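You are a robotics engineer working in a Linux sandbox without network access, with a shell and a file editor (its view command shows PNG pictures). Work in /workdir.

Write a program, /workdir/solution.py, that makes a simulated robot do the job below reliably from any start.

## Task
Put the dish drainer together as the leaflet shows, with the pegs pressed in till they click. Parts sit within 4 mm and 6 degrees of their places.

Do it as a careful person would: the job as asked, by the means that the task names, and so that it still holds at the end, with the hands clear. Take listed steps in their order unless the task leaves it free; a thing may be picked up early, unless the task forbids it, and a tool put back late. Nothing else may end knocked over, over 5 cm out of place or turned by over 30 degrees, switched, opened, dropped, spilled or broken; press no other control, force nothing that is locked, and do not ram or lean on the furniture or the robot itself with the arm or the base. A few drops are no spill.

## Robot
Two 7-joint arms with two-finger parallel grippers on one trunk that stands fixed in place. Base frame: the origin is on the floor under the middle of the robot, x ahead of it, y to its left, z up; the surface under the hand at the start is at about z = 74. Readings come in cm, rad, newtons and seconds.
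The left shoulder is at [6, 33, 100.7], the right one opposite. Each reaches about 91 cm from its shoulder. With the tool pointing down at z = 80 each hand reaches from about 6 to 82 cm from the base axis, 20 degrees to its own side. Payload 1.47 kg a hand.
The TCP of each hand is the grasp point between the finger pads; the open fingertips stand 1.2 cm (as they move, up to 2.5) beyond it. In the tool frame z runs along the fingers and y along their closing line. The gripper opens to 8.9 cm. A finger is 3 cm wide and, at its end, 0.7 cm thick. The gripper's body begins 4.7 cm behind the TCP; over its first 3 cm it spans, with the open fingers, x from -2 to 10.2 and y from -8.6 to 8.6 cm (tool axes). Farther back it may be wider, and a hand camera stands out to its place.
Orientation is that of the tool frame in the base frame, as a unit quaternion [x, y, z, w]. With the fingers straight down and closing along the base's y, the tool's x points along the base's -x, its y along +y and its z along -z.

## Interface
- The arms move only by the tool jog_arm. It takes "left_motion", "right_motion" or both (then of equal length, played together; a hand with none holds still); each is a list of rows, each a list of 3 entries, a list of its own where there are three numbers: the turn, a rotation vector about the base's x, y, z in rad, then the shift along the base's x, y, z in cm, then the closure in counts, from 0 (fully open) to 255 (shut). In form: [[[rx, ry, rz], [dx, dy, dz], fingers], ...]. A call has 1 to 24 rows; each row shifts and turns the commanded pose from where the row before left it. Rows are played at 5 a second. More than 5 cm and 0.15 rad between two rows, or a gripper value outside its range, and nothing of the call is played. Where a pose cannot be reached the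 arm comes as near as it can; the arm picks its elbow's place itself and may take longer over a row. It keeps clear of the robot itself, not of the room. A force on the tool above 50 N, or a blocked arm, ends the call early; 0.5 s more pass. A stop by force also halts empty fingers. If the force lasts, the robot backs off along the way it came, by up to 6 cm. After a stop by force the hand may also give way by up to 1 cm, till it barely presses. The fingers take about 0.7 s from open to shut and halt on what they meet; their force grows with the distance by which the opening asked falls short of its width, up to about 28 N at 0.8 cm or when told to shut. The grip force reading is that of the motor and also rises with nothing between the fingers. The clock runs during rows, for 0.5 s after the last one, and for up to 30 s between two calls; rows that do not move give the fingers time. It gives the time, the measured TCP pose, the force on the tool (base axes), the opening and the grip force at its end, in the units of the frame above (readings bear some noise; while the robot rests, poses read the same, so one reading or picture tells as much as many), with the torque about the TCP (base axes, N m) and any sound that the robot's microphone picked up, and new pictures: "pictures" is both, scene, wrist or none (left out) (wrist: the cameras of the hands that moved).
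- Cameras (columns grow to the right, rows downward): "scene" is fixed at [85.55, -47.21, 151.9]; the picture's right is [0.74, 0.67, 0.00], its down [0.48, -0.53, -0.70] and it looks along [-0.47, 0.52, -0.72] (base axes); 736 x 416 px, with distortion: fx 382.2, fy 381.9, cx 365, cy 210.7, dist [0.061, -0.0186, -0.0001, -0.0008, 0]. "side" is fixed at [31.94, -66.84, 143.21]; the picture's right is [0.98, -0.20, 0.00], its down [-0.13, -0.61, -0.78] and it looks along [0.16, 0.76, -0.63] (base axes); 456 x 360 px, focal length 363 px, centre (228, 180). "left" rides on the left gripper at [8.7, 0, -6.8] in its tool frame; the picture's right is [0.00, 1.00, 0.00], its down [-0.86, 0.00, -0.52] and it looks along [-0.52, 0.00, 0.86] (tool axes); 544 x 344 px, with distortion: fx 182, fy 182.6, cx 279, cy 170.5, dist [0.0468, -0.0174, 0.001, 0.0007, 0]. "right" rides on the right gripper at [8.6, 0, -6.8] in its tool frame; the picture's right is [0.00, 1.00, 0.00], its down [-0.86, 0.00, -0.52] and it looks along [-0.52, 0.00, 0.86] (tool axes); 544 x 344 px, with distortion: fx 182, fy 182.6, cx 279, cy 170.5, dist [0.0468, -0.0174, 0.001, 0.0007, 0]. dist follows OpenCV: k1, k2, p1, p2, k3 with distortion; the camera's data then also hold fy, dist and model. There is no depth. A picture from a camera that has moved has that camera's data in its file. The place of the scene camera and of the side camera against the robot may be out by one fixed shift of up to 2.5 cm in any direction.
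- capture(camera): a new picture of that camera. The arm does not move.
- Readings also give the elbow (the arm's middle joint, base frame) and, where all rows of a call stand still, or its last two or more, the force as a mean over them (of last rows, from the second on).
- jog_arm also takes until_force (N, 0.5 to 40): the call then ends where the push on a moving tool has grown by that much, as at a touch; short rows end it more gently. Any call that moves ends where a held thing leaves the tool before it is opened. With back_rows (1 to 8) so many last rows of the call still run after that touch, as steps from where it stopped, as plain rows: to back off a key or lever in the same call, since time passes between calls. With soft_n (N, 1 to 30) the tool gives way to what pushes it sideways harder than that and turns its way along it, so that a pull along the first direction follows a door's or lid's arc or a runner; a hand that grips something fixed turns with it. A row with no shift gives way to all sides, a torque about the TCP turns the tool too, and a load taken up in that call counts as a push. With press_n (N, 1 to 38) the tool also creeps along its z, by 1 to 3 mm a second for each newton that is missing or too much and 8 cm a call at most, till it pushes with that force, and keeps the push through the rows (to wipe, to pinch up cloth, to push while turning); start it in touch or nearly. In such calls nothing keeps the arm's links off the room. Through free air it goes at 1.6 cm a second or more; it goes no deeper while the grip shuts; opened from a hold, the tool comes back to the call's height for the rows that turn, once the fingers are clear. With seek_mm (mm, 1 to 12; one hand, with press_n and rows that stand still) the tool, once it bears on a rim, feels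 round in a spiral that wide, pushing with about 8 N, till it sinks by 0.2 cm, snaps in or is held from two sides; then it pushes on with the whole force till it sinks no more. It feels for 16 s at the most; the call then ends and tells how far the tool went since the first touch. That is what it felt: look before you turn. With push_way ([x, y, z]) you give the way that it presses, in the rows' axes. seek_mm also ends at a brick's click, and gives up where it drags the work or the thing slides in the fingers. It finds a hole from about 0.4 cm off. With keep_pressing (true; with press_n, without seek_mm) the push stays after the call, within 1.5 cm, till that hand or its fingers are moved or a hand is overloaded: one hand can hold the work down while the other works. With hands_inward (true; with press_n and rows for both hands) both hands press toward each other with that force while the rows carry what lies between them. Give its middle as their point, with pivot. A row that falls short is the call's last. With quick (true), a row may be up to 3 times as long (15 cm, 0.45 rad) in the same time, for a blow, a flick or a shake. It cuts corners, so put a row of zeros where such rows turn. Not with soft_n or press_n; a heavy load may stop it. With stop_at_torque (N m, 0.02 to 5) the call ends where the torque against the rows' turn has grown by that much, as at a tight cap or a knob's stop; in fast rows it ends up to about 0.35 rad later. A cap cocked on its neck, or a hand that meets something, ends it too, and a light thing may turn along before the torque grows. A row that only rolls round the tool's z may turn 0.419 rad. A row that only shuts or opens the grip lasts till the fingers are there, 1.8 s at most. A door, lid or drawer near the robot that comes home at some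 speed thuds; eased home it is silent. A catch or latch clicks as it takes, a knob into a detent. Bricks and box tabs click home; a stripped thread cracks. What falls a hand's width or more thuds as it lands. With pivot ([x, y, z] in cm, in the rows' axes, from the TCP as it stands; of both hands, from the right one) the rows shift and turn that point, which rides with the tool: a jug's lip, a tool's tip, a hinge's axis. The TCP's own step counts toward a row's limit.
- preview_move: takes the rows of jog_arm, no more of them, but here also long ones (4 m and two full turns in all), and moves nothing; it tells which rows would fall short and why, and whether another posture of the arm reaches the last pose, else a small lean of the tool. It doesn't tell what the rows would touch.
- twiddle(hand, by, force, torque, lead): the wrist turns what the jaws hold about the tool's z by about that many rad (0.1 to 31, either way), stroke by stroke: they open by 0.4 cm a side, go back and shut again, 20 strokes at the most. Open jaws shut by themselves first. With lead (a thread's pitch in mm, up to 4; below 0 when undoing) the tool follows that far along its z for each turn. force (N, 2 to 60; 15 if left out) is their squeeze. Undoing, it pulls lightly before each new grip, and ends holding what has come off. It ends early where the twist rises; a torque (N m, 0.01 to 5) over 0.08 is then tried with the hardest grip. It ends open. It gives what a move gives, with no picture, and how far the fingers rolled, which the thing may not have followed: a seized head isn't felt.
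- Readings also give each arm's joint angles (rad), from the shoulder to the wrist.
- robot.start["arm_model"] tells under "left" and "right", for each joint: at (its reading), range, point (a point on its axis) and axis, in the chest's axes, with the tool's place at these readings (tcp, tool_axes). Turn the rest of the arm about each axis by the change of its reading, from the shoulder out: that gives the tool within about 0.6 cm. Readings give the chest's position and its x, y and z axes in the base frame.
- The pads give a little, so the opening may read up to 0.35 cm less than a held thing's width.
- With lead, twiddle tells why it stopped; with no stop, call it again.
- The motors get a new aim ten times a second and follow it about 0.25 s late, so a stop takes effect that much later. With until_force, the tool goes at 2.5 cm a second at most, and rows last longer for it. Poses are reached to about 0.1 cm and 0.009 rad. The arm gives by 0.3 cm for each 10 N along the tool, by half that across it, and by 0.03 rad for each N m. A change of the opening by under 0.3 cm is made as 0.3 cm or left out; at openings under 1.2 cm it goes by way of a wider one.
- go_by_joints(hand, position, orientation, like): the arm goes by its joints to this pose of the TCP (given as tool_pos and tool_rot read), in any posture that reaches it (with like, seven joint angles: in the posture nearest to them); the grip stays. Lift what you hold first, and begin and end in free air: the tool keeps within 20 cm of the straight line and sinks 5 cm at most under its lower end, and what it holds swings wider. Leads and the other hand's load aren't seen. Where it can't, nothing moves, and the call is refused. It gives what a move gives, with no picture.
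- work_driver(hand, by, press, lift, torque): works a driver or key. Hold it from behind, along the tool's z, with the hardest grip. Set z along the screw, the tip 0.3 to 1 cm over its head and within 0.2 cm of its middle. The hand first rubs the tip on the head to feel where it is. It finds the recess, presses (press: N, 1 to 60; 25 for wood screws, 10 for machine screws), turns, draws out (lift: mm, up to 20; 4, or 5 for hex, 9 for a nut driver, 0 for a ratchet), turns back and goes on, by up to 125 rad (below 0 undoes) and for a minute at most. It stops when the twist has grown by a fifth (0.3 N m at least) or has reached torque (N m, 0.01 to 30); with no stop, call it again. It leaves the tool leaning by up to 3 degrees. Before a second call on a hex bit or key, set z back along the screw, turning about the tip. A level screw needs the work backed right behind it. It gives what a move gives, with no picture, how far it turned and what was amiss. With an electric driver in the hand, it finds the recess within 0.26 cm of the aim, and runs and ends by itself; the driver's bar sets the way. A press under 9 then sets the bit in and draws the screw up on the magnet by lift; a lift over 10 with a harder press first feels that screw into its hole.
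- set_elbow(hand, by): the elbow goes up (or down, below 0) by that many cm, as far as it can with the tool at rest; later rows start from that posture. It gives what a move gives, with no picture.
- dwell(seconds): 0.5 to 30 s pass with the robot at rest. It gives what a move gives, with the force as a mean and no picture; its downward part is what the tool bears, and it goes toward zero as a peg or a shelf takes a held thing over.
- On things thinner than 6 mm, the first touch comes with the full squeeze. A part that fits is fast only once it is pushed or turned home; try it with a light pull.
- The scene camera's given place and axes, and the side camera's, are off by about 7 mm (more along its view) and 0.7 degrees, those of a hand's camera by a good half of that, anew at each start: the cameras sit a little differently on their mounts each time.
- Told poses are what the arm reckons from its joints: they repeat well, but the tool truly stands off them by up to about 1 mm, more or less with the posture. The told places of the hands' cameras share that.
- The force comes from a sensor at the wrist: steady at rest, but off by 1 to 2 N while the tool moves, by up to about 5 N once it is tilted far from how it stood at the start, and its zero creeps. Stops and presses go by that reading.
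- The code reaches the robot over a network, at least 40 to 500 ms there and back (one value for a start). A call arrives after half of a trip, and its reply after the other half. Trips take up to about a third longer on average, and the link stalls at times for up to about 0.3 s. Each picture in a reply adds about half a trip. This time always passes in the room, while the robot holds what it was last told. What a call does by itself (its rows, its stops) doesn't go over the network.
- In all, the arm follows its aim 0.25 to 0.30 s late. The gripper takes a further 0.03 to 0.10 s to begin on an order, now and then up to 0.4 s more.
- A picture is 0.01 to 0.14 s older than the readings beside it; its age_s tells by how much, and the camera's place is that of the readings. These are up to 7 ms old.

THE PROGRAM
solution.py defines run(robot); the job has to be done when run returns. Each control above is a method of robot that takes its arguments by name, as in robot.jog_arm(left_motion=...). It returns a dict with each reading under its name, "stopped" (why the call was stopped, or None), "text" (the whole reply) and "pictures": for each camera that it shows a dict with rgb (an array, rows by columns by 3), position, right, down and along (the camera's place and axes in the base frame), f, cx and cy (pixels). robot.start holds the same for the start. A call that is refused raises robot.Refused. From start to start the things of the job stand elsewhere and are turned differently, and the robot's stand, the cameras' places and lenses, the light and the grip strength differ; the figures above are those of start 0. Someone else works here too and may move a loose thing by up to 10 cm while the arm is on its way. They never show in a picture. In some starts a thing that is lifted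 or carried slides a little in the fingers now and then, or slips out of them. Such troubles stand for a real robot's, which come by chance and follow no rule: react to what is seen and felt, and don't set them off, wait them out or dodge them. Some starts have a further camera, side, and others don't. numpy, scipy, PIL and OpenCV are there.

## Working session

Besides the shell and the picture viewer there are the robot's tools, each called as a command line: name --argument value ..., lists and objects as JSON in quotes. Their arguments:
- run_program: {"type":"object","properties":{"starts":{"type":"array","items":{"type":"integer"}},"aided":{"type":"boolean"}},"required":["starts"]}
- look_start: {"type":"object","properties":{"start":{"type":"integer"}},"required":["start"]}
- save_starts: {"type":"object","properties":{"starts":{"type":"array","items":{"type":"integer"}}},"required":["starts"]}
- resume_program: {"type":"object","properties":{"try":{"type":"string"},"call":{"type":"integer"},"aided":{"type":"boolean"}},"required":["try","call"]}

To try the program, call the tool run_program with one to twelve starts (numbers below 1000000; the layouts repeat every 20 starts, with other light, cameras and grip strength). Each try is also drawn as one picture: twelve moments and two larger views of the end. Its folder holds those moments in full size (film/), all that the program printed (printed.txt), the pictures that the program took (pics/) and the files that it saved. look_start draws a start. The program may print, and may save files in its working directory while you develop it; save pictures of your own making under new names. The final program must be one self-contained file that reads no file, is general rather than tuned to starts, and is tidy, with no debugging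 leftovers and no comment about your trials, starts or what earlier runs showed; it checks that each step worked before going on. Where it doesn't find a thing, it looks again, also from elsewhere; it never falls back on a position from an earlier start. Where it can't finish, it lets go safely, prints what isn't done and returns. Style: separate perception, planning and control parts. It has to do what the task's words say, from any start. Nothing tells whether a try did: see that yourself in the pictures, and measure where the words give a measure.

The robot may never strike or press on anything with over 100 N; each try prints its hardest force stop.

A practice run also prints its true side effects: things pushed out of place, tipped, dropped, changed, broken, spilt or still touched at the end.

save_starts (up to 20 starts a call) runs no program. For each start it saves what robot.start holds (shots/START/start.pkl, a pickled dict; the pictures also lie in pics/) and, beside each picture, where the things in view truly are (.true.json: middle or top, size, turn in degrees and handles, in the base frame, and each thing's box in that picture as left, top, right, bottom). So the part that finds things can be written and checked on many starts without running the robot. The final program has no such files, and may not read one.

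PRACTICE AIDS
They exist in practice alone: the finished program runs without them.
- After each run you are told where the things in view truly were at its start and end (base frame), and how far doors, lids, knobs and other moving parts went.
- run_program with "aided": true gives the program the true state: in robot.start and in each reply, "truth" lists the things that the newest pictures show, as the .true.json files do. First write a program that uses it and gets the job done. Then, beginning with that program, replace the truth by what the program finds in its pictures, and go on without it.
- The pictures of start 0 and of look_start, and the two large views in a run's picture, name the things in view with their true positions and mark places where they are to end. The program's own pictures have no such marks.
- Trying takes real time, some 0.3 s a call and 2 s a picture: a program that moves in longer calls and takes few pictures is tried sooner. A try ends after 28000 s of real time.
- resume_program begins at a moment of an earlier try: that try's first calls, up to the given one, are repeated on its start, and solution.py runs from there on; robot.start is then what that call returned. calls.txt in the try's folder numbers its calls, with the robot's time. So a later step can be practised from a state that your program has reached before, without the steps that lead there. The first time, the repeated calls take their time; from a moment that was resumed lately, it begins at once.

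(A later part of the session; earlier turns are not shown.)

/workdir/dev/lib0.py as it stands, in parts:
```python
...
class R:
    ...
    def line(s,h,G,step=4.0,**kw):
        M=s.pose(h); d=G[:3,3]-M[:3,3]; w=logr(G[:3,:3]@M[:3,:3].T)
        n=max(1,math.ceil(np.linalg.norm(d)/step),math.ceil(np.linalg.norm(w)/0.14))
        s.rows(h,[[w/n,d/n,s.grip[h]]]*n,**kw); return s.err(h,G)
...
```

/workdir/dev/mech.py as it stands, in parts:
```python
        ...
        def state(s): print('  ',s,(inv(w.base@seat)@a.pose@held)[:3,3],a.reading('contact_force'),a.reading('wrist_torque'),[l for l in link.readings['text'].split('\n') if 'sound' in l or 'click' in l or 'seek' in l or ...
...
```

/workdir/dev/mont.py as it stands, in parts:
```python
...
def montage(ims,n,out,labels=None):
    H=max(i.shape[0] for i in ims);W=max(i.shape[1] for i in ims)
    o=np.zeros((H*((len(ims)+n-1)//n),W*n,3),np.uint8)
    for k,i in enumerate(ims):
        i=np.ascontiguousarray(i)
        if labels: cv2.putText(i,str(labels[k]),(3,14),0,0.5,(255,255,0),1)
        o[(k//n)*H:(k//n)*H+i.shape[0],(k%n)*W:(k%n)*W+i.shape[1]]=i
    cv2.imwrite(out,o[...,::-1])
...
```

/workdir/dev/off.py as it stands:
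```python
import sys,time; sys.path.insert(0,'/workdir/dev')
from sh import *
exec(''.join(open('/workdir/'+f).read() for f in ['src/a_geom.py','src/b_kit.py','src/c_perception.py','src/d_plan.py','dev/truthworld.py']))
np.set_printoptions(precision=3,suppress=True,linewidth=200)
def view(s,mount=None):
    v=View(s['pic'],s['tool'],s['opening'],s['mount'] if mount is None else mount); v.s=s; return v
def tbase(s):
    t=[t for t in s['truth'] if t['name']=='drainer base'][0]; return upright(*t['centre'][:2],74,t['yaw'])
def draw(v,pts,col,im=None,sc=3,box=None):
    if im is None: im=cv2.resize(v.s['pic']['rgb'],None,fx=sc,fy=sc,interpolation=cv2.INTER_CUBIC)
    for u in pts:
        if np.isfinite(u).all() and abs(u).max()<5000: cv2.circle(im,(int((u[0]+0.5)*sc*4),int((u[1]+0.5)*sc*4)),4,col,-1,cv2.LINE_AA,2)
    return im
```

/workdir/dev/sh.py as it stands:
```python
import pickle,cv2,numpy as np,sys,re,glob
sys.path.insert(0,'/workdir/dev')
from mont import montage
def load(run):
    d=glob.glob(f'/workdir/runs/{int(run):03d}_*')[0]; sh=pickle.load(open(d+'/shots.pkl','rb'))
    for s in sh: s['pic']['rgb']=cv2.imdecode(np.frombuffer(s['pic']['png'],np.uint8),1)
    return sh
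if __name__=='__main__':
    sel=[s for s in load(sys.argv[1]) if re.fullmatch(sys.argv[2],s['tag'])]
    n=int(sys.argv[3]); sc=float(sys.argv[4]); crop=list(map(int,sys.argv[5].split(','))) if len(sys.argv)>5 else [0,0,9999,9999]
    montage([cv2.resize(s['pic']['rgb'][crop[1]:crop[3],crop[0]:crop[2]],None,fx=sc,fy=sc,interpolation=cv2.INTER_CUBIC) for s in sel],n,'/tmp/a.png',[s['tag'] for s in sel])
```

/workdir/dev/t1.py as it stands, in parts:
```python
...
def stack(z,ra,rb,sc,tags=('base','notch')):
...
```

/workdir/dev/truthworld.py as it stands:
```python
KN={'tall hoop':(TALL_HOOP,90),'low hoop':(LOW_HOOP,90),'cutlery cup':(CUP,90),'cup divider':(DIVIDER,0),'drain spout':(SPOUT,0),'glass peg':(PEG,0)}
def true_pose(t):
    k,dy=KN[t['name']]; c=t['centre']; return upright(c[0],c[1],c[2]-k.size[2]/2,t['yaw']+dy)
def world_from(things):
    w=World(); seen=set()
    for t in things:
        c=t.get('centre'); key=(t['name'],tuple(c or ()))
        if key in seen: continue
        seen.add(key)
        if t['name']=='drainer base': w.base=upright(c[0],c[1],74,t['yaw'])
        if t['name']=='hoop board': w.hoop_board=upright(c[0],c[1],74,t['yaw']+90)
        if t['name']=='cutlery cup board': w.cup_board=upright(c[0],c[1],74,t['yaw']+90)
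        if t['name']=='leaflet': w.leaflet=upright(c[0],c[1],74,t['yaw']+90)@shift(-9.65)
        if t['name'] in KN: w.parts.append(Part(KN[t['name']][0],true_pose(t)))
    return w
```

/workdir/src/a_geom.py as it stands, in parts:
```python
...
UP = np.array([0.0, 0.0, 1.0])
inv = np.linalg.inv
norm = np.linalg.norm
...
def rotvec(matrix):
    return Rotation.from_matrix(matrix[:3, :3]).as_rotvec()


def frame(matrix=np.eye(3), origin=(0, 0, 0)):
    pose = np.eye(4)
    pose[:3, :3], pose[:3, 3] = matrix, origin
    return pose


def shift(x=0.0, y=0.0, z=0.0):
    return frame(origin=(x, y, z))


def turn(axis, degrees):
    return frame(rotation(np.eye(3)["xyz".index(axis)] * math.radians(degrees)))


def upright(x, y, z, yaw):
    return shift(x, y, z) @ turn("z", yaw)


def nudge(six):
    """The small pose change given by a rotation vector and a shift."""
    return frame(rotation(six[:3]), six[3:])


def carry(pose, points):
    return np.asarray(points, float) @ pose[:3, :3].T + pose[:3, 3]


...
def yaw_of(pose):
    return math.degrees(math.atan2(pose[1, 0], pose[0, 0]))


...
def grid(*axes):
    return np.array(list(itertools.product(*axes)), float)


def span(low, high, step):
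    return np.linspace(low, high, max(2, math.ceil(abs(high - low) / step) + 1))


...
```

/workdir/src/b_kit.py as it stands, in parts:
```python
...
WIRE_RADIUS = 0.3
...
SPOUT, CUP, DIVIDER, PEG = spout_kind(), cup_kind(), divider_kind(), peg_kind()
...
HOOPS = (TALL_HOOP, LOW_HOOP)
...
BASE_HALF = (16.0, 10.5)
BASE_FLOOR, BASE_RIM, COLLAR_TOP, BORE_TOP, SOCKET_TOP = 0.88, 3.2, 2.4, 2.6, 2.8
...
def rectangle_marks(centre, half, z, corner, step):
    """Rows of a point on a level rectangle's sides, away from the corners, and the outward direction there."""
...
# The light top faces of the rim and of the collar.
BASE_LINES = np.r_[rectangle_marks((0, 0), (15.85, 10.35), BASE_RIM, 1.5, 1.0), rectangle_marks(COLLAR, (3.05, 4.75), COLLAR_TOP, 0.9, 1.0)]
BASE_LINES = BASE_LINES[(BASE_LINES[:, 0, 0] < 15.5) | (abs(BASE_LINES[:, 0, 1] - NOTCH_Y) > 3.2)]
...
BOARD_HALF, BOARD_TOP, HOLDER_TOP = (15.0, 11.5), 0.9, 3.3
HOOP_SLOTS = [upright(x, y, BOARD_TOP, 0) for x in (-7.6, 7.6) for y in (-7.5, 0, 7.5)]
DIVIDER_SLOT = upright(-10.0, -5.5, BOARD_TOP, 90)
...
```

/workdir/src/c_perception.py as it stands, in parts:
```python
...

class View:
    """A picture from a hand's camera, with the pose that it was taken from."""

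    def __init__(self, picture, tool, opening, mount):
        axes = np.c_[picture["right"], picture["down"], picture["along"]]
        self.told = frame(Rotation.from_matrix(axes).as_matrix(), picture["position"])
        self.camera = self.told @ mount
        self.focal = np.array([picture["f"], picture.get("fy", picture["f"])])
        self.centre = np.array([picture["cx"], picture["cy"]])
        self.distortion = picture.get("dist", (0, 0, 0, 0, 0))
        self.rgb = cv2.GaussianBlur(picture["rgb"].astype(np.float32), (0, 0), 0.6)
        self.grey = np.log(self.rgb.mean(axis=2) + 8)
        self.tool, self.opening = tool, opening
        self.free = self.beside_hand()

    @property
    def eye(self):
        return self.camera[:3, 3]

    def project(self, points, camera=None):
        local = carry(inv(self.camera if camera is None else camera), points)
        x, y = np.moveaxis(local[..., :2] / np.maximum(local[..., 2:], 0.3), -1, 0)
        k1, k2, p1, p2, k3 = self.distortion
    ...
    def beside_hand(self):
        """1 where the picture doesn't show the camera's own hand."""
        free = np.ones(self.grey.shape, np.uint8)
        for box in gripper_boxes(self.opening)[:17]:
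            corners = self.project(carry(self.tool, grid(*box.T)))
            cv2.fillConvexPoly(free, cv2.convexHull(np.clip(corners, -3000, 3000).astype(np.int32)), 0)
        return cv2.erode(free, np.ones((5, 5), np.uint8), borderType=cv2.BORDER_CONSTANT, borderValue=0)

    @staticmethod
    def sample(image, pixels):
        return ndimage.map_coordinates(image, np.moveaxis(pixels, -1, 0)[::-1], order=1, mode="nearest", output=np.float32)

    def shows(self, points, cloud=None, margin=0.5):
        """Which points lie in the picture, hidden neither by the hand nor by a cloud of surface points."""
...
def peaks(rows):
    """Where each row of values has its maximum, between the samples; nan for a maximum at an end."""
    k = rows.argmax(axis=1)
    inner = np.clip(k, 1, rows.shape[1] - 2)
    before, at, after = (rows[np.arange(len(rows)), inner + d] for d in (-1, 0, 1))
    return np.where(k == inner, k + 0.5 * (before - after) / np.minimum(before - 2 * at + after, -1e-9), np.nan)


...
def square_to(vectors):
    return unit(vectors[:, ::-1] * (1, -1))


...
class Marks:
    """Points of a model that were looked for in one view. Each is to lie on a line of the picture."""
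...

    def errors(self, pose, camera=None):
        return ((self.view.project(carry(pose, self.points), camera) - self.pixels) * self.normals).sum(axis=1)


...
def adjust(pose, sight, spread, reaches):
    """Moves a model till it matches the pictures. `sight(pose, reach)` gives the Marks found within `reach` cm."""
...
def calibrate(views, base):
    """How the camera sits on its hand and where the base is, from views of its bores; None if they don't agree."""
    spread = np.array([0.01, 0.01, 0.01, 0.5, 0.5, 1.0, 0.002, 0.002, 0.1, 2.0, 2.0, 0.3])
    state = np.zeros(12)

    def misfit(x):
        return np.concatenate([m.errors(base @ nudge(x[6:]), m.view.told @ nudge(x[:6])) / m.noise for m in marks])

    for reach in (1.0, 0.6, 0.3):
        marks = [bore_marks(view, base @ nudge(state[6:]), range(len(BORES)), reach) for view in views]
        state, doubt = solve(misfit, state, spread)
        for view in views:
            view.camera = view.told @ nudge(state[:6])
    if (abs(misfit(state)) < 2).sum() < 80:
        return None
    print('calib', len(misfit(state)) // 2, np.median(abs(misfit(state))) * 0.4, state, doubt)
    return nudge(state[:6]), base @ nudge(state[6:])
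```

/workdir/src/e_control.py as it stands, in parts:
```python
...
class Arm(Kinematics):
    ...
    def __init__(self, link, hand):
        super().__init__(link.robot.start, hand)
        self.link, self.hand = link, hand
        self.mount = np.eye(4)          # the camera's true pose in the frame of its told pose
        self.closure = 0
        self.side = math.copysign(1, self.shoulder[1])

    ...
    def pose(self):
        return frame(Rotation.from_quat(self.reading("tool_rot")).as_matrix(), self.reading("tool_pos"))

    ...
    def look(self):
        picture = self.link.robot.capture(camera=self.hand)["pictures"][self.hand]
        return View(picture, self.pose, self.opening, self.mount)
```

View /tmp/a.png

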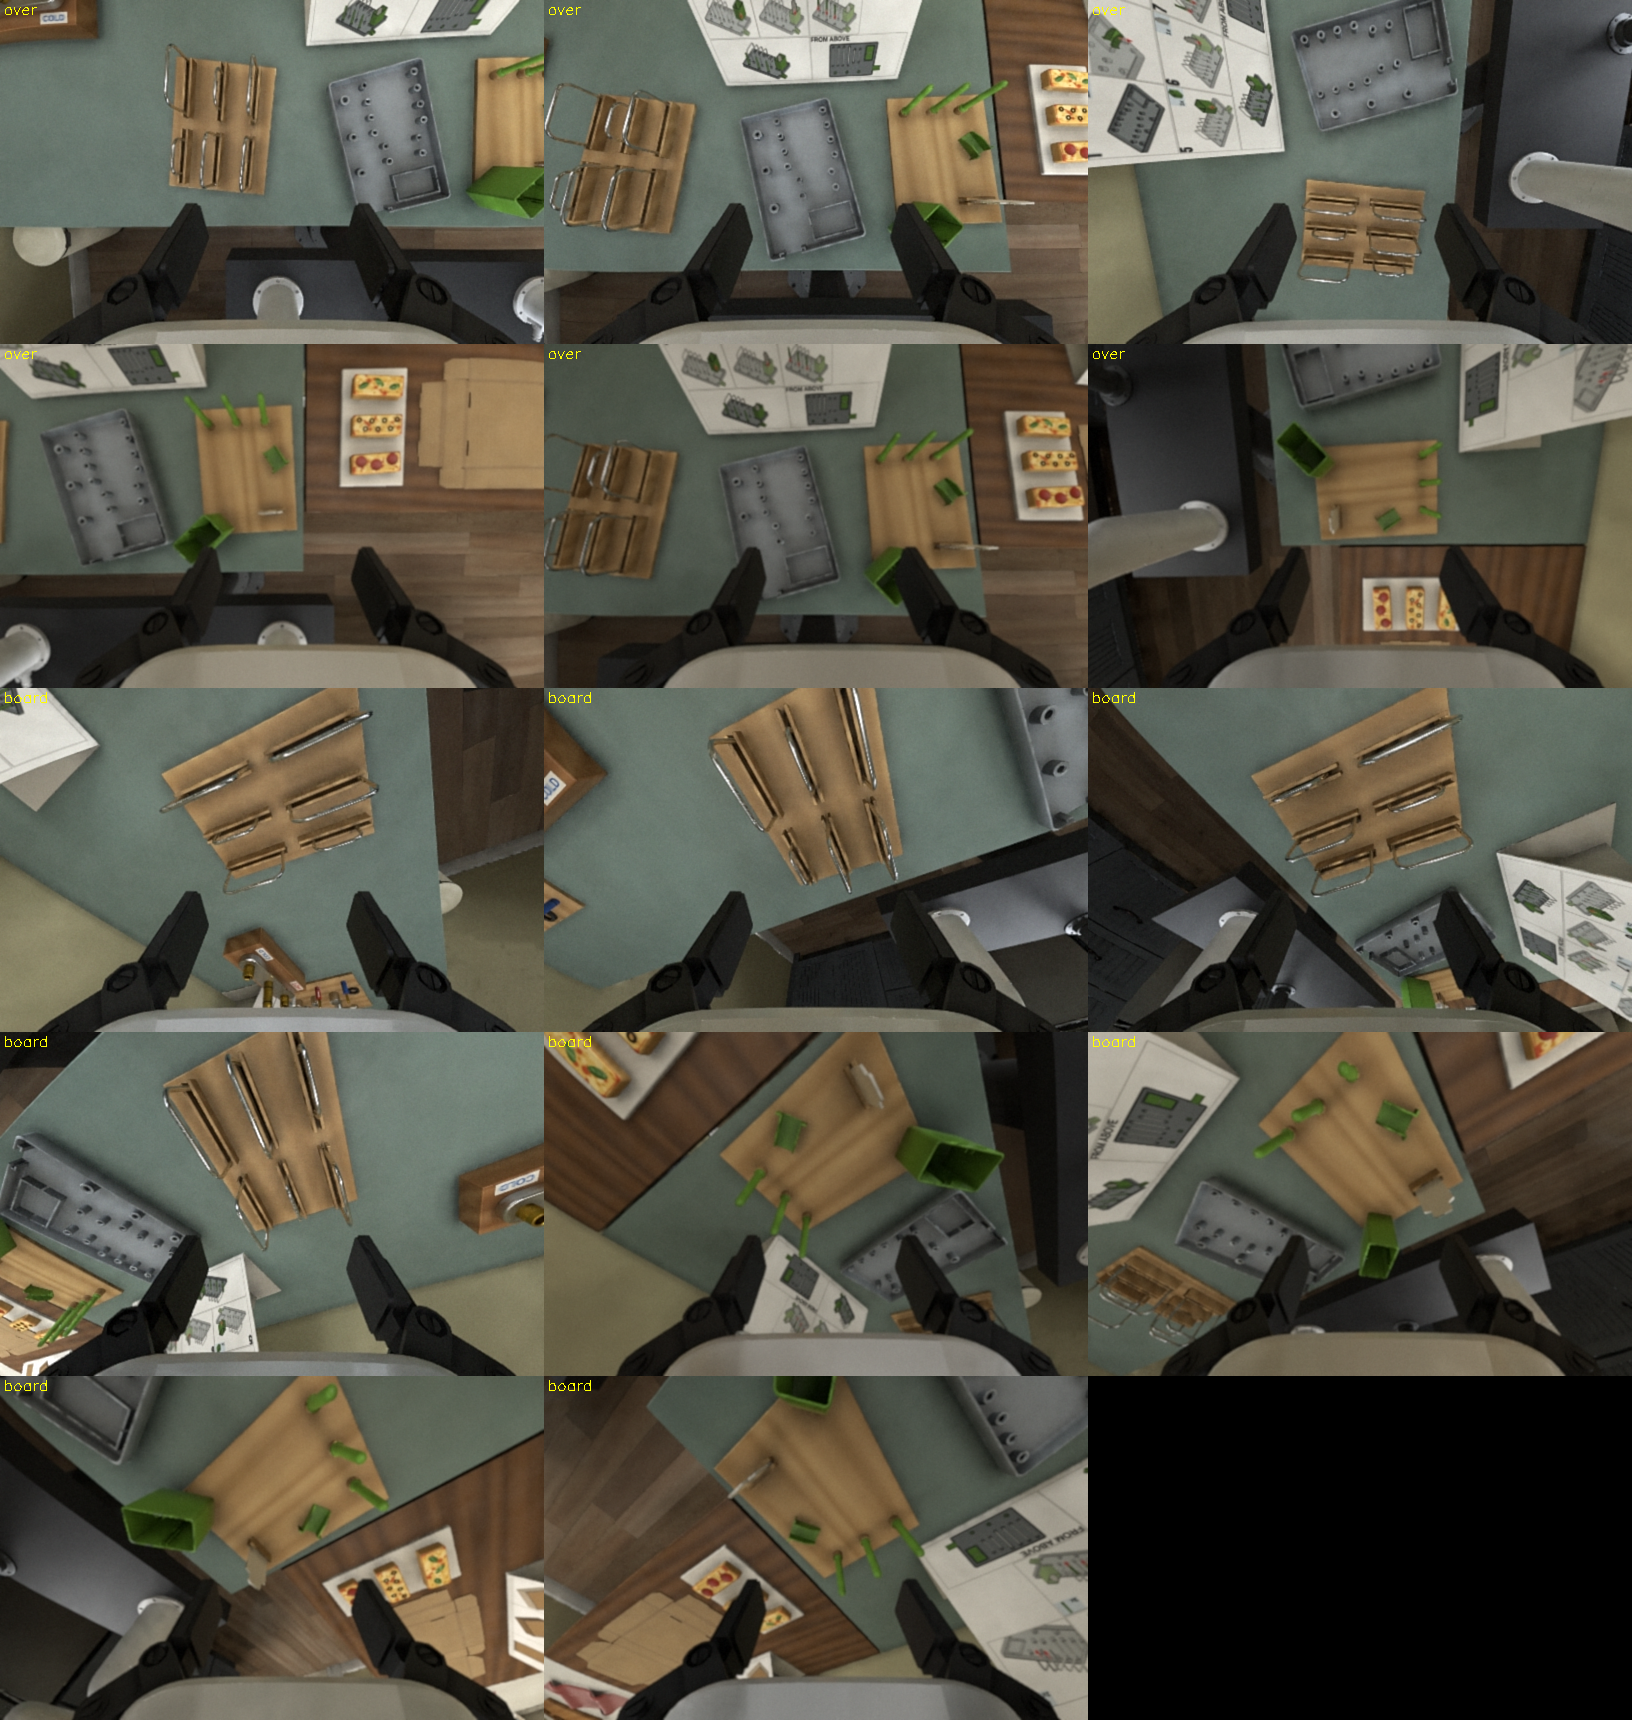

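```bash
cd /workdir; python3 - <<'E'
s=open('src/b_kit.py').read()
s=s.replace("(15.85, 10.35), BASE_RIM, 1.5","(15.82, 10.28), BASE_RIM + 0.05, 1.5")
s=s.replace("HOOP_SLOTS = [","BOARD_EDGES = rectangle_marks((0, 0), BOARD_HALF, BOARD_TOP, 0.8, 1.0)\nHOOP_SLOTS = [")
open('src/b_kit.py','w').write(s)
s=open('src/c_perception.py').read()
s=s.replace('''class View:
    """A picture from a hand's camera, with the pose that it was taken from."""

    def __init__(self, picture, tool, opening, mount):
''','''# Hues are (ln green/red, ln green/blue).
BASE_HUE, WOOD_HUE = np.array([0.0, 0.05]), np.array([-0.22, 0.42])


def ramp(values, low, high):
    return np.clip((values - low) / (high - low), 0, 1)


@dataclass
class Camera:
    """What has been learnt about a hand's camera."""
    mount: np.ndarray = field(default_factory=lambda: np.eye(4))    # its true pose in the frame of its told pose
    cast: np.ndarray = field(default_factory=lambda: np.zeros(2))   # the hue that it adds
    table: np.ndarray = field(default_factory=lambda: np.zeros(3))  # hue and brightness of the table in its pictures


class View:
    """A picture from a hand's camera, with the pose that it was taken from."""

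    def __init__(self, picture, tool, opening, camera):
''').replace("self.camera = self.told @ mount","self.camera = camera").replace('''        self.tool, self.opening = tool, opening
        self.free = self.beside_hand()

    @property
    def eye(self):
        return self.camera[:3, 3]

    def project(self, points, camera=None):
        local = carry(inv(self.camera if camera is None else camera), points)
''','''        red, green, blue = np.moveaxis(np.log(self.rgb + 4), -1, 0)
        self.hue = np.stack([green - red, green - blue], -1)
        self.tool, self.opening = tool, opening
        self.free = self.beside_hand()

    @property
    def eye(self):
        return (self.told @ self.camera.mount)[:3, 3]

    def shade(self, name):
        """How much each pixel looks like the named stuff, from 0 to 1."""
        hue = self.hue - self.camera.cast
        from_table = norm(cv2.GaussianBlur(self.hue, (0, 0), 1.0) - self.camera.table[:2], axis=2)
        lighter = self.grey - self.camera.table[2]
        neutral = ramp(norm(hue - BASE_HUE, axis=2), 0.22, 0.15) * ramp(from_table, 0.04, 0.09)
        return {"green": lambda: ramp(hue[..., 0] + 0.5 * hue[..., 1], 0.22, 0.42) * ramp(hue[..., 1], 0.25, 0.45),
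                "wood": lambda: ramp(norm(hue - WOOD_HUE, axis=2), 0.36, 0.2) * ramp(hue[..., 0], 0.0, -0.12) * ramp(lighter, -0.7, -0.4),
                "table": lambda: ramp(from_table, 0.1, 0.05) * ramp(abs(lighter), 0.7, 0.5),
                "base": lambda: neutral * ramp(abs(lighter + 0.15), 0.65, 0.5),
                "paper": lambda: neutral * ramp(lighter, 0.2, 0.35)}[name]().astype(np.float32)

    def scale(self, points):
        """Pixels to the cm at the points."""
        return self.focal[0] / np.maximum(carry(inv(self.told @ self.camera.mount), points)[:, 2], 1.0)

    def project(self, points, mount=None):
        local = carry(inv(self.told @ (self.camera.mount if mount is None else mount)), points)
''').replace('''    def sample(image, pixels):
        return ndimage''','''    def sample(image, pixels):
        if image.ndim == 3:
            return np.stack([View.sample(layer, pixels) for layer in np.moveaxis(image, -1, 0)], -1)
        return ndimage''').replace('''    def errors(self, pose, camera=None):
        return ((self.view.project(carry(pose, self.points), camera)''','''    def errors(self, pose, mount=None):
        return ((self.view.project(carry(pose, self.points), mount)''')
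s=s.replace("m.view.told @ nudge(x[:6])","nudge(x[:6])").replace('''        for view in views:
            view.camera = view.told @ nudge(state[:6])
''','''        camera.mount = nudge(state[:6])
''').replace('''    state = np.zeros(12)
''','''    state, camera = np.zeros(12), views[0].camera
    camera.mount = np.eye(4)
''').replace('''    return nudge(state[:6]), base @ nudge(state[6:])
''','''    base = base @ nudge(state[6:])
    floor = carry(base, grid(span(-13, 5, 1), (1.5, 3.0, 4.5), (BASE_FLOOR,)))
    camera.cast = np.median(np.concatenate([view.sample(view.hue, view.project(floor[view.shows(floor)])) for view in views]), axis=0) - BASE_HUE
    return base
''').replace('"""How the camera sits on its hand and where the base is, from views of its bores; None if they don\'t agree."""','"""Learns a camera\'s mount and colour cast from views of the empty base. Gives the base\'s pose, or None."""')
s=s.replace("self.free = self.beside_hand()\n","self.free = self.beside_hand()\n        self.shades = {}\n")
s=s.replace('''    def shade(self, name):
        """How much each pixel looks like the named stuff, from 0 to 1."""
''','''    def shade(self, name):
        key = (name, *self.camera.cast, *self.camera.table)
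        if key not in self.shades:
            self.shades[key] = self.likeness(name)
        return self.shades[key]

    def likeness(self, name):
        """How much each pixel looks like the named stuff, from 0 to 1."""
''')
s+='''
# ------------------------------------------------------------------------------ the boards and parts

STEP = 0.5      # pixels between the samples of a profile


def profiles_across(view, image, pixels, normals, ticks):
    """An image's values along the normals, averaged a little along the line."""
    along = normals[:, ::-1] * (1, -1)
    samples = pixels[:, None, None] + ticks[:, None, None] * normals[:, None, None] + np.array([-1.0, 0, 1])[:, None] * along[:, None, None]
    return view.sample(image, samples).mean(axis=2)


def edge_marks(view, pose, points, normals, reach, shade, noise):
    """Where the picture has an edge near each point, with the named shade (or anything) on its inner side."""
    places = carry(pose, points)
    pixels, reaches = view.project(places), np.maximum(reach * view.scale(places), 1.5)[:, None]
    side, slack = 4, math.ceil(reaches.max(initial=1) / STEP) + 1
    ticks = np.arange(-slack - side, slack + side + 1) * STEP
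    colours = profiles_across(view, view.rgb, pixels, normals, ticks)
    change = norm(colours[:, side + 2:2 - side] - colours[:, side - 2:-2 - side], axis=2)
    worth = change / (20 + colours[:, side:-side].mean(axis=2))
    if shade:
        inside = profiles_across(view, view.shade(shade), pixels, normals, ticks)
        worth *= ramp(inside[:, :-2 * side] - inside[:, 2 * side:], 0.1, 0.6)
    worth = np.minimum(worth, 0.3 + 0.1 * worth) * ramp(abs(ticks[side:-side]) / reaches, 3.0, 0) * (abs(ticks[side:-side]) <= reaches)
    near = abs(np.arange(worth.shape[1]) - worth.argmax(axis=1)[:, None]) <= 3
    offsets = np.where(worth.max(axis=1) > 0.04, (peaks(change * near) - slack) * STEP, np.nan)
    return Marks(view, points, pixels + offsets[:, None] * normals, normals, noise)


def fit_board(views, board, cloud=None):
    def sight(pose, reach):
        marks = []
        for view in views:
            points, out = np.moveaxis(BOARD_EDGES[view.shows(carry(pose, BOARD_EDGES[:, 0]), cloud)], 1, 0)
            facing = ((carry(inv(pose), view.eye) - points) * out).sum(axis=1) > 0
            points = points - facing[:, None] * BOARD_TOP * UP
            pixels = view.project(carry(pose, points))
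            normals = square_to(view.project(carry(pose, points + 0.1 * np.cross(UP, out))) - pixels)
            normals *= np.sign(((view.project(carry(pose, points + 0.1 * out)) - pixels) * normals).sum(axis=1))[:, None]
            marks.append(edge_marks(view, pose, points, normals, reach, "wood", 1.0))
        return marks

    return adjust(board, sight, (0.002, 0.002, 0.1, 2.0, 2.0, 0.05), (1.6, 0.8, 0.4))


def outline(view, kind, pose):
    """Points of a solid part that lie on its outline in the picture, and the outline's outward normals."""
    hulls, points, normals = [], [], []
    for piece in kind.pieces:
        pixels = view.project(carry(pose, piece))
        order = cv2.convexHull(pixels.astype(np.float32), returnPoints=False)[:, 0]
        corners, sides = pixels[order], pixels[np.roll(order, -1)] - pixels[order]
        outward = square_to(sides)
        outward *= np.sign(((corners - corners.mean(axis=0)) * outward).sum())
        ends = np.cumsum(norm(sides, axis=1))
        stations = np.linspace(0, ends[-1], int(np.clip(ends[-1] / 2.5, 8, 80)), endpoint=False)
        k = np.searchsorted(ends, stations)
        back = ((ends[k] - stations) / np.maximum(norm(sides[k], axis=1), 1e-9))[:, None]
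        hulls.append((corners, outward))
        points.append(back * piece[order[k]] + (1 - back) * piece[np.roll(order, -1)[k]])
        normals.append(outward[k])
    points, normals = np.concatenate(points), np.concatenate(normals)
    outer = np.ones(len(points), bool)
    for beyond, (corners, outward) in itertools.product((0.7, 2.0), hulls):
        probes = view.project(carry(pose, points)) + beyond * normals
        outer &= (((probes[:, None] - corners) * outward).sum(axis=2) > 0).any(axis=1)
    return points[outer], normals[outer]


def wire_marks(view, kind, pose, reach, cloud):
    """A chrome wire shows as a strip, as wide as the wire, in which the picture is restless."""
    wire = kind.pieces[0]
    keep = view.shows(carry(pose, wire), cloud, 0.6)
    keep[[0, -1]] = False
    tangents = np.gradient(view.project(carry(pose, wire)), axis=0)
    scale = view.scale(carry(pose, wire))
    keep &= norm(tangents, axis=1) > 0.1 * scale
    points, normals, scale = wire[keep], square_to(tangents[keep]), scale[keep, None]
    pixels, half, reaches = view.project(carry(pose, points)), WIRE_RADIUS * scale, np.maximum(reach * scale, 1.5)
    slack = math.ceil(reaches.max(initial=1) / STEP) + 1
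    side = math.ceil((half.max(initial=1) + 4) / STEP)
    ticks = np.arange(-slack - side, slack + side + 1) * STEP
    colours = profiles_across(view, view.rgb, pixels, normals, ticks)
    change = norm(np.gradient(colours, STEP, axis=1), axis=2) / (20 + colours.mean(axis=2))
    unrest = np.lib.stride_tricks.sliding_window_view(change / (change + 0.05), 2 * side + 1, axis=1)
    beyond = abs(np.arange(-side, side + 1) * STEP) - half
    rim, field_beside = np.exp(-beyond ** 2 / 1.2), np.exp(-(beyond - 2.8) ** 2 / 1.2)
    weights = rim / rim.sum(axis=1, keepdims=True) - field_beside / field_beside.sum(axis=1, keepdims=True)
    worth = np.einsum("nok,nk->no", unrest, weights)
    offsets = abs(ticks[side:-side])
    best = (worth * ramp(offsets / reaches, 4.0, 0) * (offsets <= reaches)).argmax(axis=1)
    near = abs(np.arange(worth.shape[1]) - best[:, None]) <= 2
    found = np.where(worth[np.arange(len(best)), best] > 0.1, (peaks(np.where(near, worth, 0)) - slack) * STEP, np.nan)
    return Marks(view, points, pixels + found[:, None] * normals, normals, 1.0)


def part_marks(view, kind, pose, reach, cloud=None):
    if kind in HOOPS:
        return wire_marks(view, kind, pose, reach, cloud)
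    points, normals = outline(view, kind, pose)
    seen = view.shows(carry(pose, points), cloud, 0.4)
    return edge_marks(view, pose, points[seen], normals[seen], reach, None if kind is DIVIDER else "green", 1.0)


def fit_part(views, kind, pose, spread, reaches, cloud=None):
    """Fits a part's pose; the turns of `spread` are about its middle."""
    middle = shift(z=kind.size[2] / 2)

    def sight(centred, reach):
        marks = [part_marks(view, kind, centred @ inv(middle), reach, cloud) for view in views]
        for mark in marks:
            mark.points = mark.points - middle[:3, 3]
        return marks

    fit = adjust(pose @ middle, sight, spread, reaches)
    fit.pose = fit.pose @ inv(middle)
    return fit


# ----------------------------------------------------------------------------- searching the table

class Survey:
    """What some views show over an area of the table, as level maps, in which to search for shapes."""

    def __init__(self, views, table, low, high, step, margin, cloud=None):
        self.views, self.table, self.step, self.margin = views, table, step, math.ceil(margin / step)
        self.low = np.array(low, float) - self.margin * step
        self.shape = tuple(np.ceil((np.array(high) - low) / step).astype(int) + 2 * self.margin + 1)
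        self.cells = self.low + step * np.moveaxis(np.indices(self.shape), 0, -1)
        self.maps = {}

    def level(self, shade, height):
        """From -1 to 1: how much the views agree on the shade there. A green thing has to show in all of them."""
        if (shade, height) not in self.maps:
            points = np.dstack([self.cells, np.full(self.shape, self.table + height)])
            pixels = [view.project(points) for view in self.views]
            seen = np.array([view.sample(view.free, at) > 0.99 for view, at in zip(self.views, pixels)])
            values = np.array([view.sample(view.shade(shade), at) for view, at in zip(self.views, pixels)])
            count = seen.sum(axis=0)
            mean = (values * seen).sum(axis=0) / np.maximum(count, 1)
            if shade == "green":
                mean = np.where(count > 1, 0.3 * mean + 0.7 * np.where(seen, values, 1).min(axis=0), 0)
            self.maps[shade, height] = np.where(count > 0, 2 * mean - 1, 0).astype(np.float32)
        return self.maps[shade, height]

    def search(self, probes, yaws, count=1, apart=5.0):
        """The best (score, pose) for a shape given as (shade, points, weight); the poses' z is the table's."""
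        size = np.array(self.shape) - 2 * self.margin
        scores = np.zeros((len(yaws), *size), np.float32)
        for (shade, points, weight), (score, yaw) in itertools.product(probes, zip(scores, yaws)):
            for i, j, k in np.rint(carry(turn("z", yaw), points) / self.step).astype(int) + (self.margin, self.margin, 0):
                score += weight / len(points) * self.level(shade, k * self.step)[i:i + size[0], j:j + size[1]]
        cells, found = self.cells[self.margin:-self.margin, self.margin:-self.margin], []
        for _ in range(count):
            k, i, j = np.unravel_index(scores.argmax(), scores.shape)
            found.append((float(scores[k, i, j]), upright(*cells[i, j], self.table, yaws[k])))
            scores[:, norm(cells - cells[i, j], axis=2) < apart] = -9
        return found


def learn_table(views, table):
    """Sets the camera's table colour: the commonest one in the work area."""
    points = grid(span(WORK_AREA[0][0], WORK_AREA[1][0], 1), span(WORK_AREA[0][1], WORK_AREA[1][1], 1), (table,))
    colours = np.concatenate([view.sample(cv2.blur(np.dstack([view.hue, view.grey]), (3, 3)), view.project(points[view.shows(points)]))
                              for view in views])
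    counts, edges = np.histogramdd(colours[:, :2], bins=60, range=[(-0.6, 0.6)] * 2)
    peak = np.unravel_index(ndimage.gaussian_filter(counts, 1.0).argmax(), counts.shape)
    commonest = np.array([edge[k] + 0.01 for edge, k in zip(edges, peak)])
    views[0].camera.table = np.median(colours[norm(colours[:, :2] - commonest, axis=1) < 0.05], axis=0)


def rectangle_probes(shade, half, height):
    def band(offset, z):
        return rectangle_marks((0, 0), np.add(half, offset), z, 0.5, 2.0)[:, 0]

    inside = np.r_[band(-1.0, height), band(-3.5, height), band(-7.0, height)]
    return [(shade, inside, 1.0), (shade, band(1.5, height), -0.5), ("table", band(1.5, height), 0.3)]

'''
s=s.replace("# Hues are","WORK_AREA = ((28.0, -55.0), (78.0, 62.0))   # where the base and the boards are sought\n\n# Hues are")
open('src/c_perception.py','w').write(s)
s=open('src/e_control.py').read()
s=s.replace("        self.mount = np.eye(4)          # the camera's true pose in the frame of its told pose\n","        self.camera = Camera()\n").replace("self.opening, self.mount)","self.opening, self.camera)")
open('src/e_control.py','w').write(s)
s=open('dev/off.py').read()
s=s.replace("""def view(s,mount=None):
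    v=View(s['pic'],s['tool'],s['opening'],s['mount'] if mount is None else mount); v.s=s; return v""","""CAM={'left':Camera(),'right':Camera()}
def view(s):
    v=View(s['pic'],s['tool'],s['opening'],CAM[s['hand']]); v.s=s; return v
def setup(sh):
    B={}
    for h in CAM:
        CAM[h]=Camera(); learn_table([view(s) for s in sh if s['tag']=='over' and s['hand']==h],74)
        vs=[view(s) for s in sh if s['tag']=='calib' and s['hand']==h]; B[h]=calibrate(vs,tbase(vs[0].s))
    return B
def show(v,marks,pose,size=150,sc=3):
    u=v.project(carry(pose,marks.points)) if len(marks.points) else v.project(pose[:3,3][None]); im=draw(v,u,(255,0,0),sc=sc); draw(v,marks.pixels,(0,255,255),im,sc)
    c=((u.min(0)+u.max(0))/2*sc).astype(int); return cv2.getRectSubPix(im,(size*sc,size*sc),(float(c[0]),float(c[1])))""")
open('dev/off.py','w').write(s)
E
cat > dev/t6.py <<'E'
from off import *
sh=load(6); B=setup(sh); print(CAM); w=world_from([t for s in sh[:6] for t in s['truth']]); ims=[]
t0=time.time(); S=Survey([view(s) for s in sh if s['tag']=='over'],74,*WORK_AREA,1.0,22)
for name,pr in (('base',rectangle_probes('base',BASE_HALF,2)),('board',rectangle_probes('wood',BOARD_HALF,1))):
    print(name,[(round(s,2),p[:2,3],round(yaw_of(p))) for s,p in S.search(pr,range(-90,90,4),3,15)],time.time()-t0)
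for h,b in (('left',w.hoop_board),('right',w.cup_board)):
    vs=[view(s) for s in sh if s['tag']=='board' and s['hand']==h]; f=fit_board(vs,b@upright(0.5,-0.5,0,2)); print(h,(inv(b)@f.pose)[:3,3],yaw_of(f.pose),f.matched,f.sought,f.doubt)
    for p in w.parts:
        if (p.kind in HOOPS)!=(h=='left'): continue
        t0=time.time(); cl=np.concatenate([carry(q.pose,q.kind.cloud) for q in w.parts if q is not p])
        g=fit_part(vs,p.kind,p.pose@upright(0.15,0.2,0,2),(0.05,0.05,0.1,0.5,0.5,0.1),(0.6,0.35,0.2),cl); d=inv(p.pose)@g.pose
        print(' ',p.kind.name,carry(d,(0,0,p.kind.size[2]/2))-(0,0,p.kind.size[2]/2),np.degrees(rotvec(d)).round(1),g.matched,g.sought,g.doubt[3:],'onboard',carry(inv(f.pose)@g.pose,(0,0,p.kind.size[2]/2))-(0,0,p.kind.size[2]/2),round(time.time()-t0,2))
        if p.kind.name not in [n for n,_ in ims]: ims+=[(p.kind.name,show(v,part_marks(v,p.kind,g.pose,0.3,cl),g.pose,100,4)) for v in vs[1:3]]
montage([i for _,i in ims],4,'/tmp/a.png')
E
cd dev; python3 t6.py
```

```text
calib 84 0.14796191085675758 [-0.004  0.002  0.     0.141  0.184  0.028  0.003  0.002 -0.006  0.066  0.259  0.001] [0.002 0.005 0.008 0.083 0.155 0.23  0.001 0.001 0.01  0.007 0.007 0.273]
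calib 85 0.16446444047429765 [ 0.004  0.002  0.003 -0.481  0.161 -0.931  0.     0.001 -0.005  0.072  0.093 -0.094] [0.002 0.006 0.008 0.092 0.156 0.23  0.001 0.001 0.01  0.007 0.007 0.274]
{'left': Camera(mount=array([[ 1.   , -0.   ,  0.002,  0.141],
       [ 0.   ,  1.   ,  0.004,  0.184],
       [-0.002, -0.004,  1.   ,  0.028],
       [ 0.   ,  0.   ,  0.   ,  1.   ]]), cast=array([ 0.036, -0.059]), table=array([0.112, 0.084, 4.738], dtype=float32)), 'right': Camera(mount=array([[ 1.   , -0.003,  0.002, -0.481],
       [ 0.003,  1.   , -0.004,  0.161],
       [-0.002,  0.004,  1.   , -0.931],
       [ 0.   ,  0.   ,  0.   ,  1.   ]]), cast=array([ 0.009, -0.017]), table=array([0.088, 0.131, 4.474], dtype=float32))}
base [(1.71, array([46.,  8.]), 14), (0.36, array([61., 12.]), 18), (0.26, array([31.,  4.]), 14)] 0.2326812744140625
board [(1.57, array([49., 46.]), -6), (1.22, array([ 50., -24.]), 2), (0.7, array([ 32., -49.]), -6)] 0.39978981018066406
left [ 0.134 -0.151 -0.161] -6.154982114324482 357 391 [0.002 0.002 0.001 0.015 0.012 0.022]
  tall hoop [ 0.179 -0.101 -0.038] [ 0.4 -0.1 -0.4] 167 208 [0.022 0.018 0.041] onboard [7.585 7.599 1.018] 0.05
  tall hoop [-0.007  0.204  0.003] [5.2 0.5 0.5] 140 208 [0.028 0.022 0.042] onboard [ 7.504 -7.071  1.054] 0.05
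  tall hoop [ 0.105 -0.105 -0.044] [ 0.5 -1.2  0.4] 165 224 [0.024 0.021 0.043] onboard [-7.565  0.035  1.025] 0.05
  tall hoop [ 0.062 -0.095 -0.077] [-0.2 -1.   0. ] 134 208 [0.024 0.021 0.042] onboard [-7.6   -7.498  0.988] 0.05
  low hoop [ 0.071 -0.24   0.129] [-2.9 -0.4  0.5] 97 145 [0.038 0.029 0.058] onboard [ 7.583 -0.071  1.182] 0.04
  low hoop [ 0.128  0.11  -0.132] [4.5 0.9 1.8] 86 139 [0.045 0.026 0.063] onboard [-7.653  7.782  0.939] 0.04
right [-0.016 -0.101 -0.187] 2.5547305794822095 336 393 [0.002 0.002 0.001 0.015 0.012 0.024]
  cup [ 0.052  0.064 -0.058] [ 0.2 -1.4 -0.5] 214 253 [0.024 0.014 0.032] onboard [-14.585   9.053   0.973] 0.08
  divider [0.009 0.035 0.097] [-2.  -0.3 -4.1] 136 220 [0.023 0.016 0.052] onboard [-9.91  -5.47   1.178] 0.05
  spout [ 0.006  0.008 -0.169] [-2.   1.  -0.4] 227 274 [0.024 0.017 0.049] onboard [ 2.61  -6.811  0.918] 0.06
  peg [-0.102 -0.041 -0.079] [-0.1 -0.1  1.3] 147 161 [0.016 0.019 0.052] onboard [11.023  8.018  1.215] 0.05
  peg [-0.093 -0.047 -0.101] [-0.1  0.   3.9] 135 149 [0.019 0.018 0.055] onboard [11.038  1.52   1.192] 0.05
  peg [-0.064  0.066 -0.076] [-0.1 -0.3  3.6] 135 149 [0.017 0.021 0.058] onboard [11.035 -4.963  1.217] 0.05
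```

View /tmp/a.png

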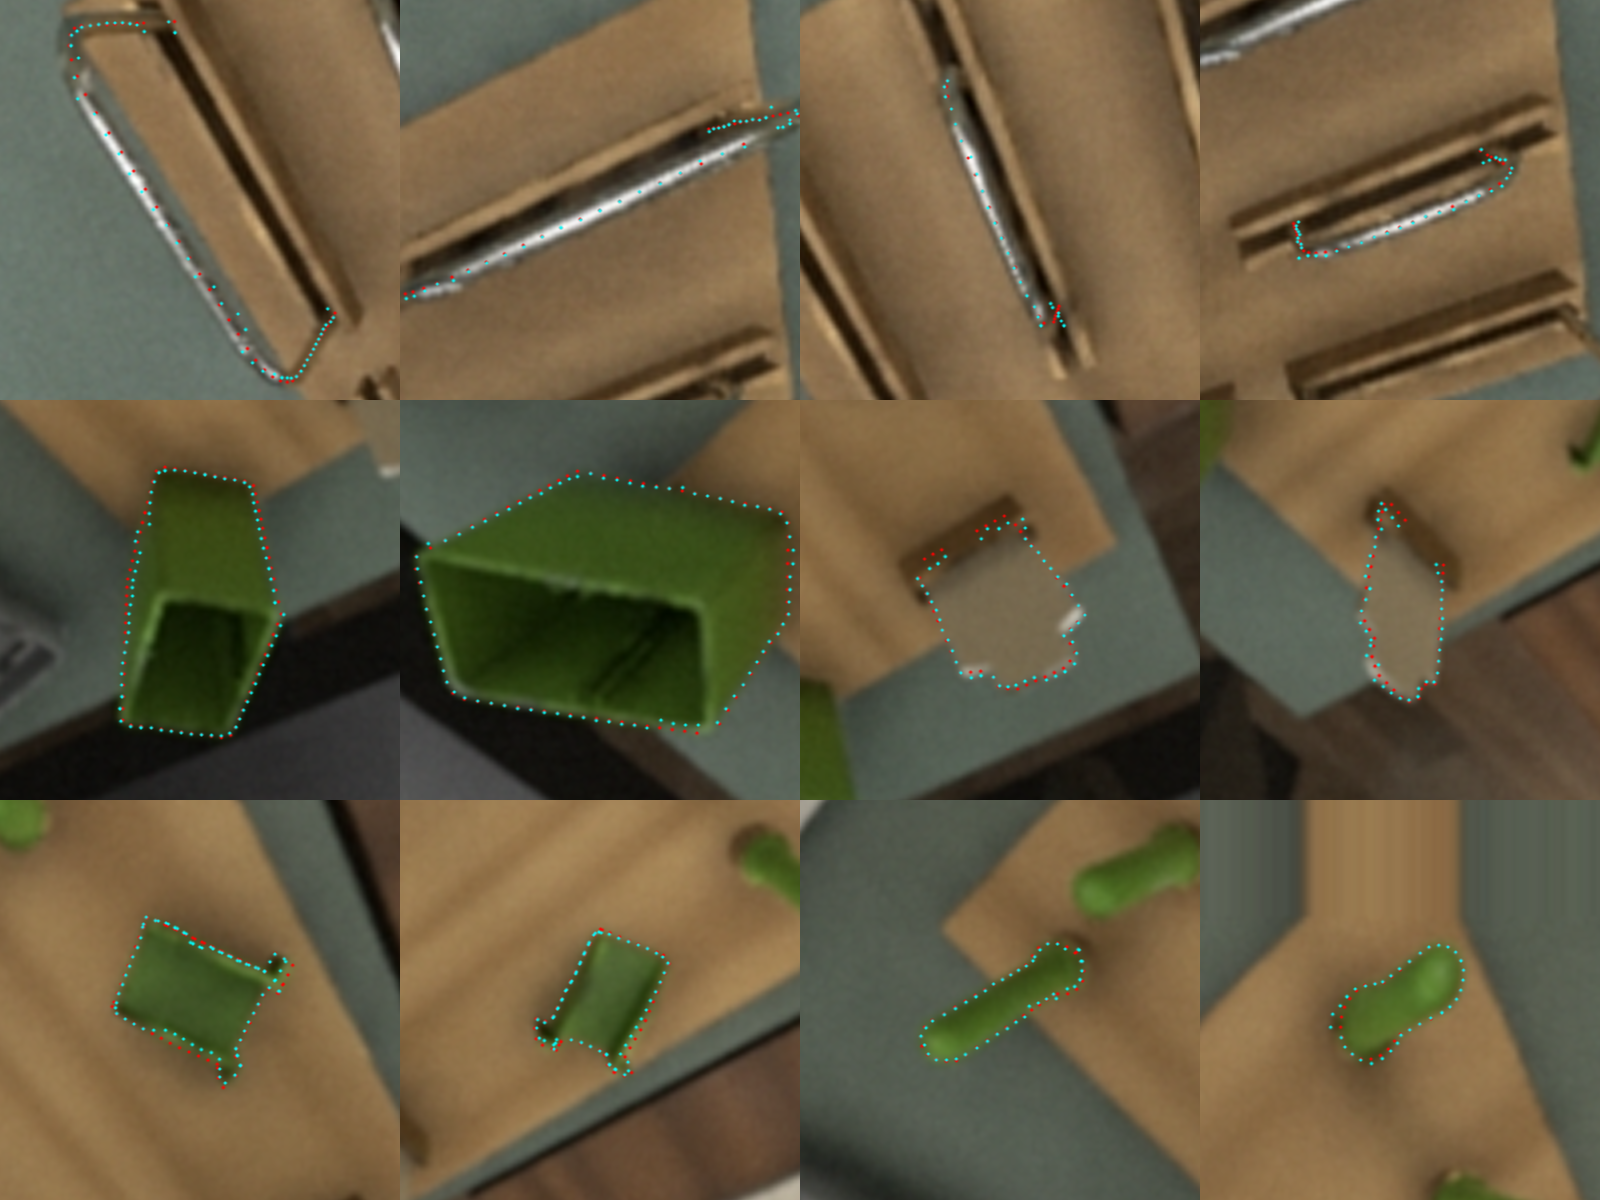

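```bash
cd /workdir; cat >> dev/off.py <<'E'
def old(run):
    out=[]
    for s in pickle.load(open(f'/workdir/runs/{run:03d}_start0/shots.pkl','rb')):
        h=s['cam']; r=s['read']; out.append(dict(tag=s['tag'],hand=h,pic=s['pic'],truth=s['truth'],tool=frame(Rotation.from_quat(r[h+'_tool_rot']).as_matrix(),r[h+'_tool_pos']),opening=r[h+'_opening']))
    return out
E
cat > dev/t7.py <<'E'
from off import *
sh=load(6); B=setup(sh); w=world_from([t for s in sh[:6] for t in s['truth']]); ims=[]; o=old(3)
vs=[view(s) for s in o if s['tag'].startswith(('base','notch'))]+[view(s) for s in sh if s['tag']=='calib' and s['hand']=='right']; b=calibrate(vs,tbase(vs[0].s)); print(b[:3,3],yaw_of(b))
for kind,pre in ((SPOUT,('spout','0spo_see')),(CUP,('cup','7cup_see'))):
    p=[p for p in w.parts if p.kind is kind][0]; vs=[view(s) for s in o+sh if s['tag'].startswith(pre)]
    g=fit_part(vs,kind,p.pose,(0.002,0.002,0.1,0.5,0.5,0.02),(0.6,0.35,0.2)); print(kind.name,(inv(p.pose)@g.pose)[:3,3],g.matched,g.sought)
    ims+=[cv2.resize(show(v,part_marks(v,kind,g.pose,0.3),g.pose,*((100,4) if kind is SPOUT else (200,2))),(400,400)) for v in (vs[:8] if kind is SPOUT else vs[:4])]
montage(ims,4,'/tmp/a.png')
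E
cd dev; python3 t7.py
```

```text
calib 84 0.14796191085675758 [-0.004  0.002  0.     0.141  0.184  0.028  0.003  0.002 -0.006  0.066  0.259  0.001] [0.002 0.005 0.008 0.083 0.155 0.23  0.001 0.001 0.01  0.007 0.007 0.273]
calib 85 0.16446444047429765 [ 0.004  0.002  0.003 -0.481  0.161 -0.931  0.     0.001 -0.005  0.072  0.093 -0.094] [0.002 0.006 0.008 0.092 0.156 0.23  0.001 0.001 0.01  0.007 0.007 0.274]
calib 267 0.28055194568041486 [-0.002  0.004 -0.003  0.109  0.319 -0.147  0.002  0.001 -0.002  0.066  0.256  0.212] [0.001 0.001 0.    0.013 0.027 0.031 0.001 0.001 0.001 0.004 0.004 0.037]
[45.802  7.536 74.212] -165.1184184447243
spout [ 0.005 -0.05  -0.067] 596 812
cup [-0.071  0.072 -0.074] 540 720
```

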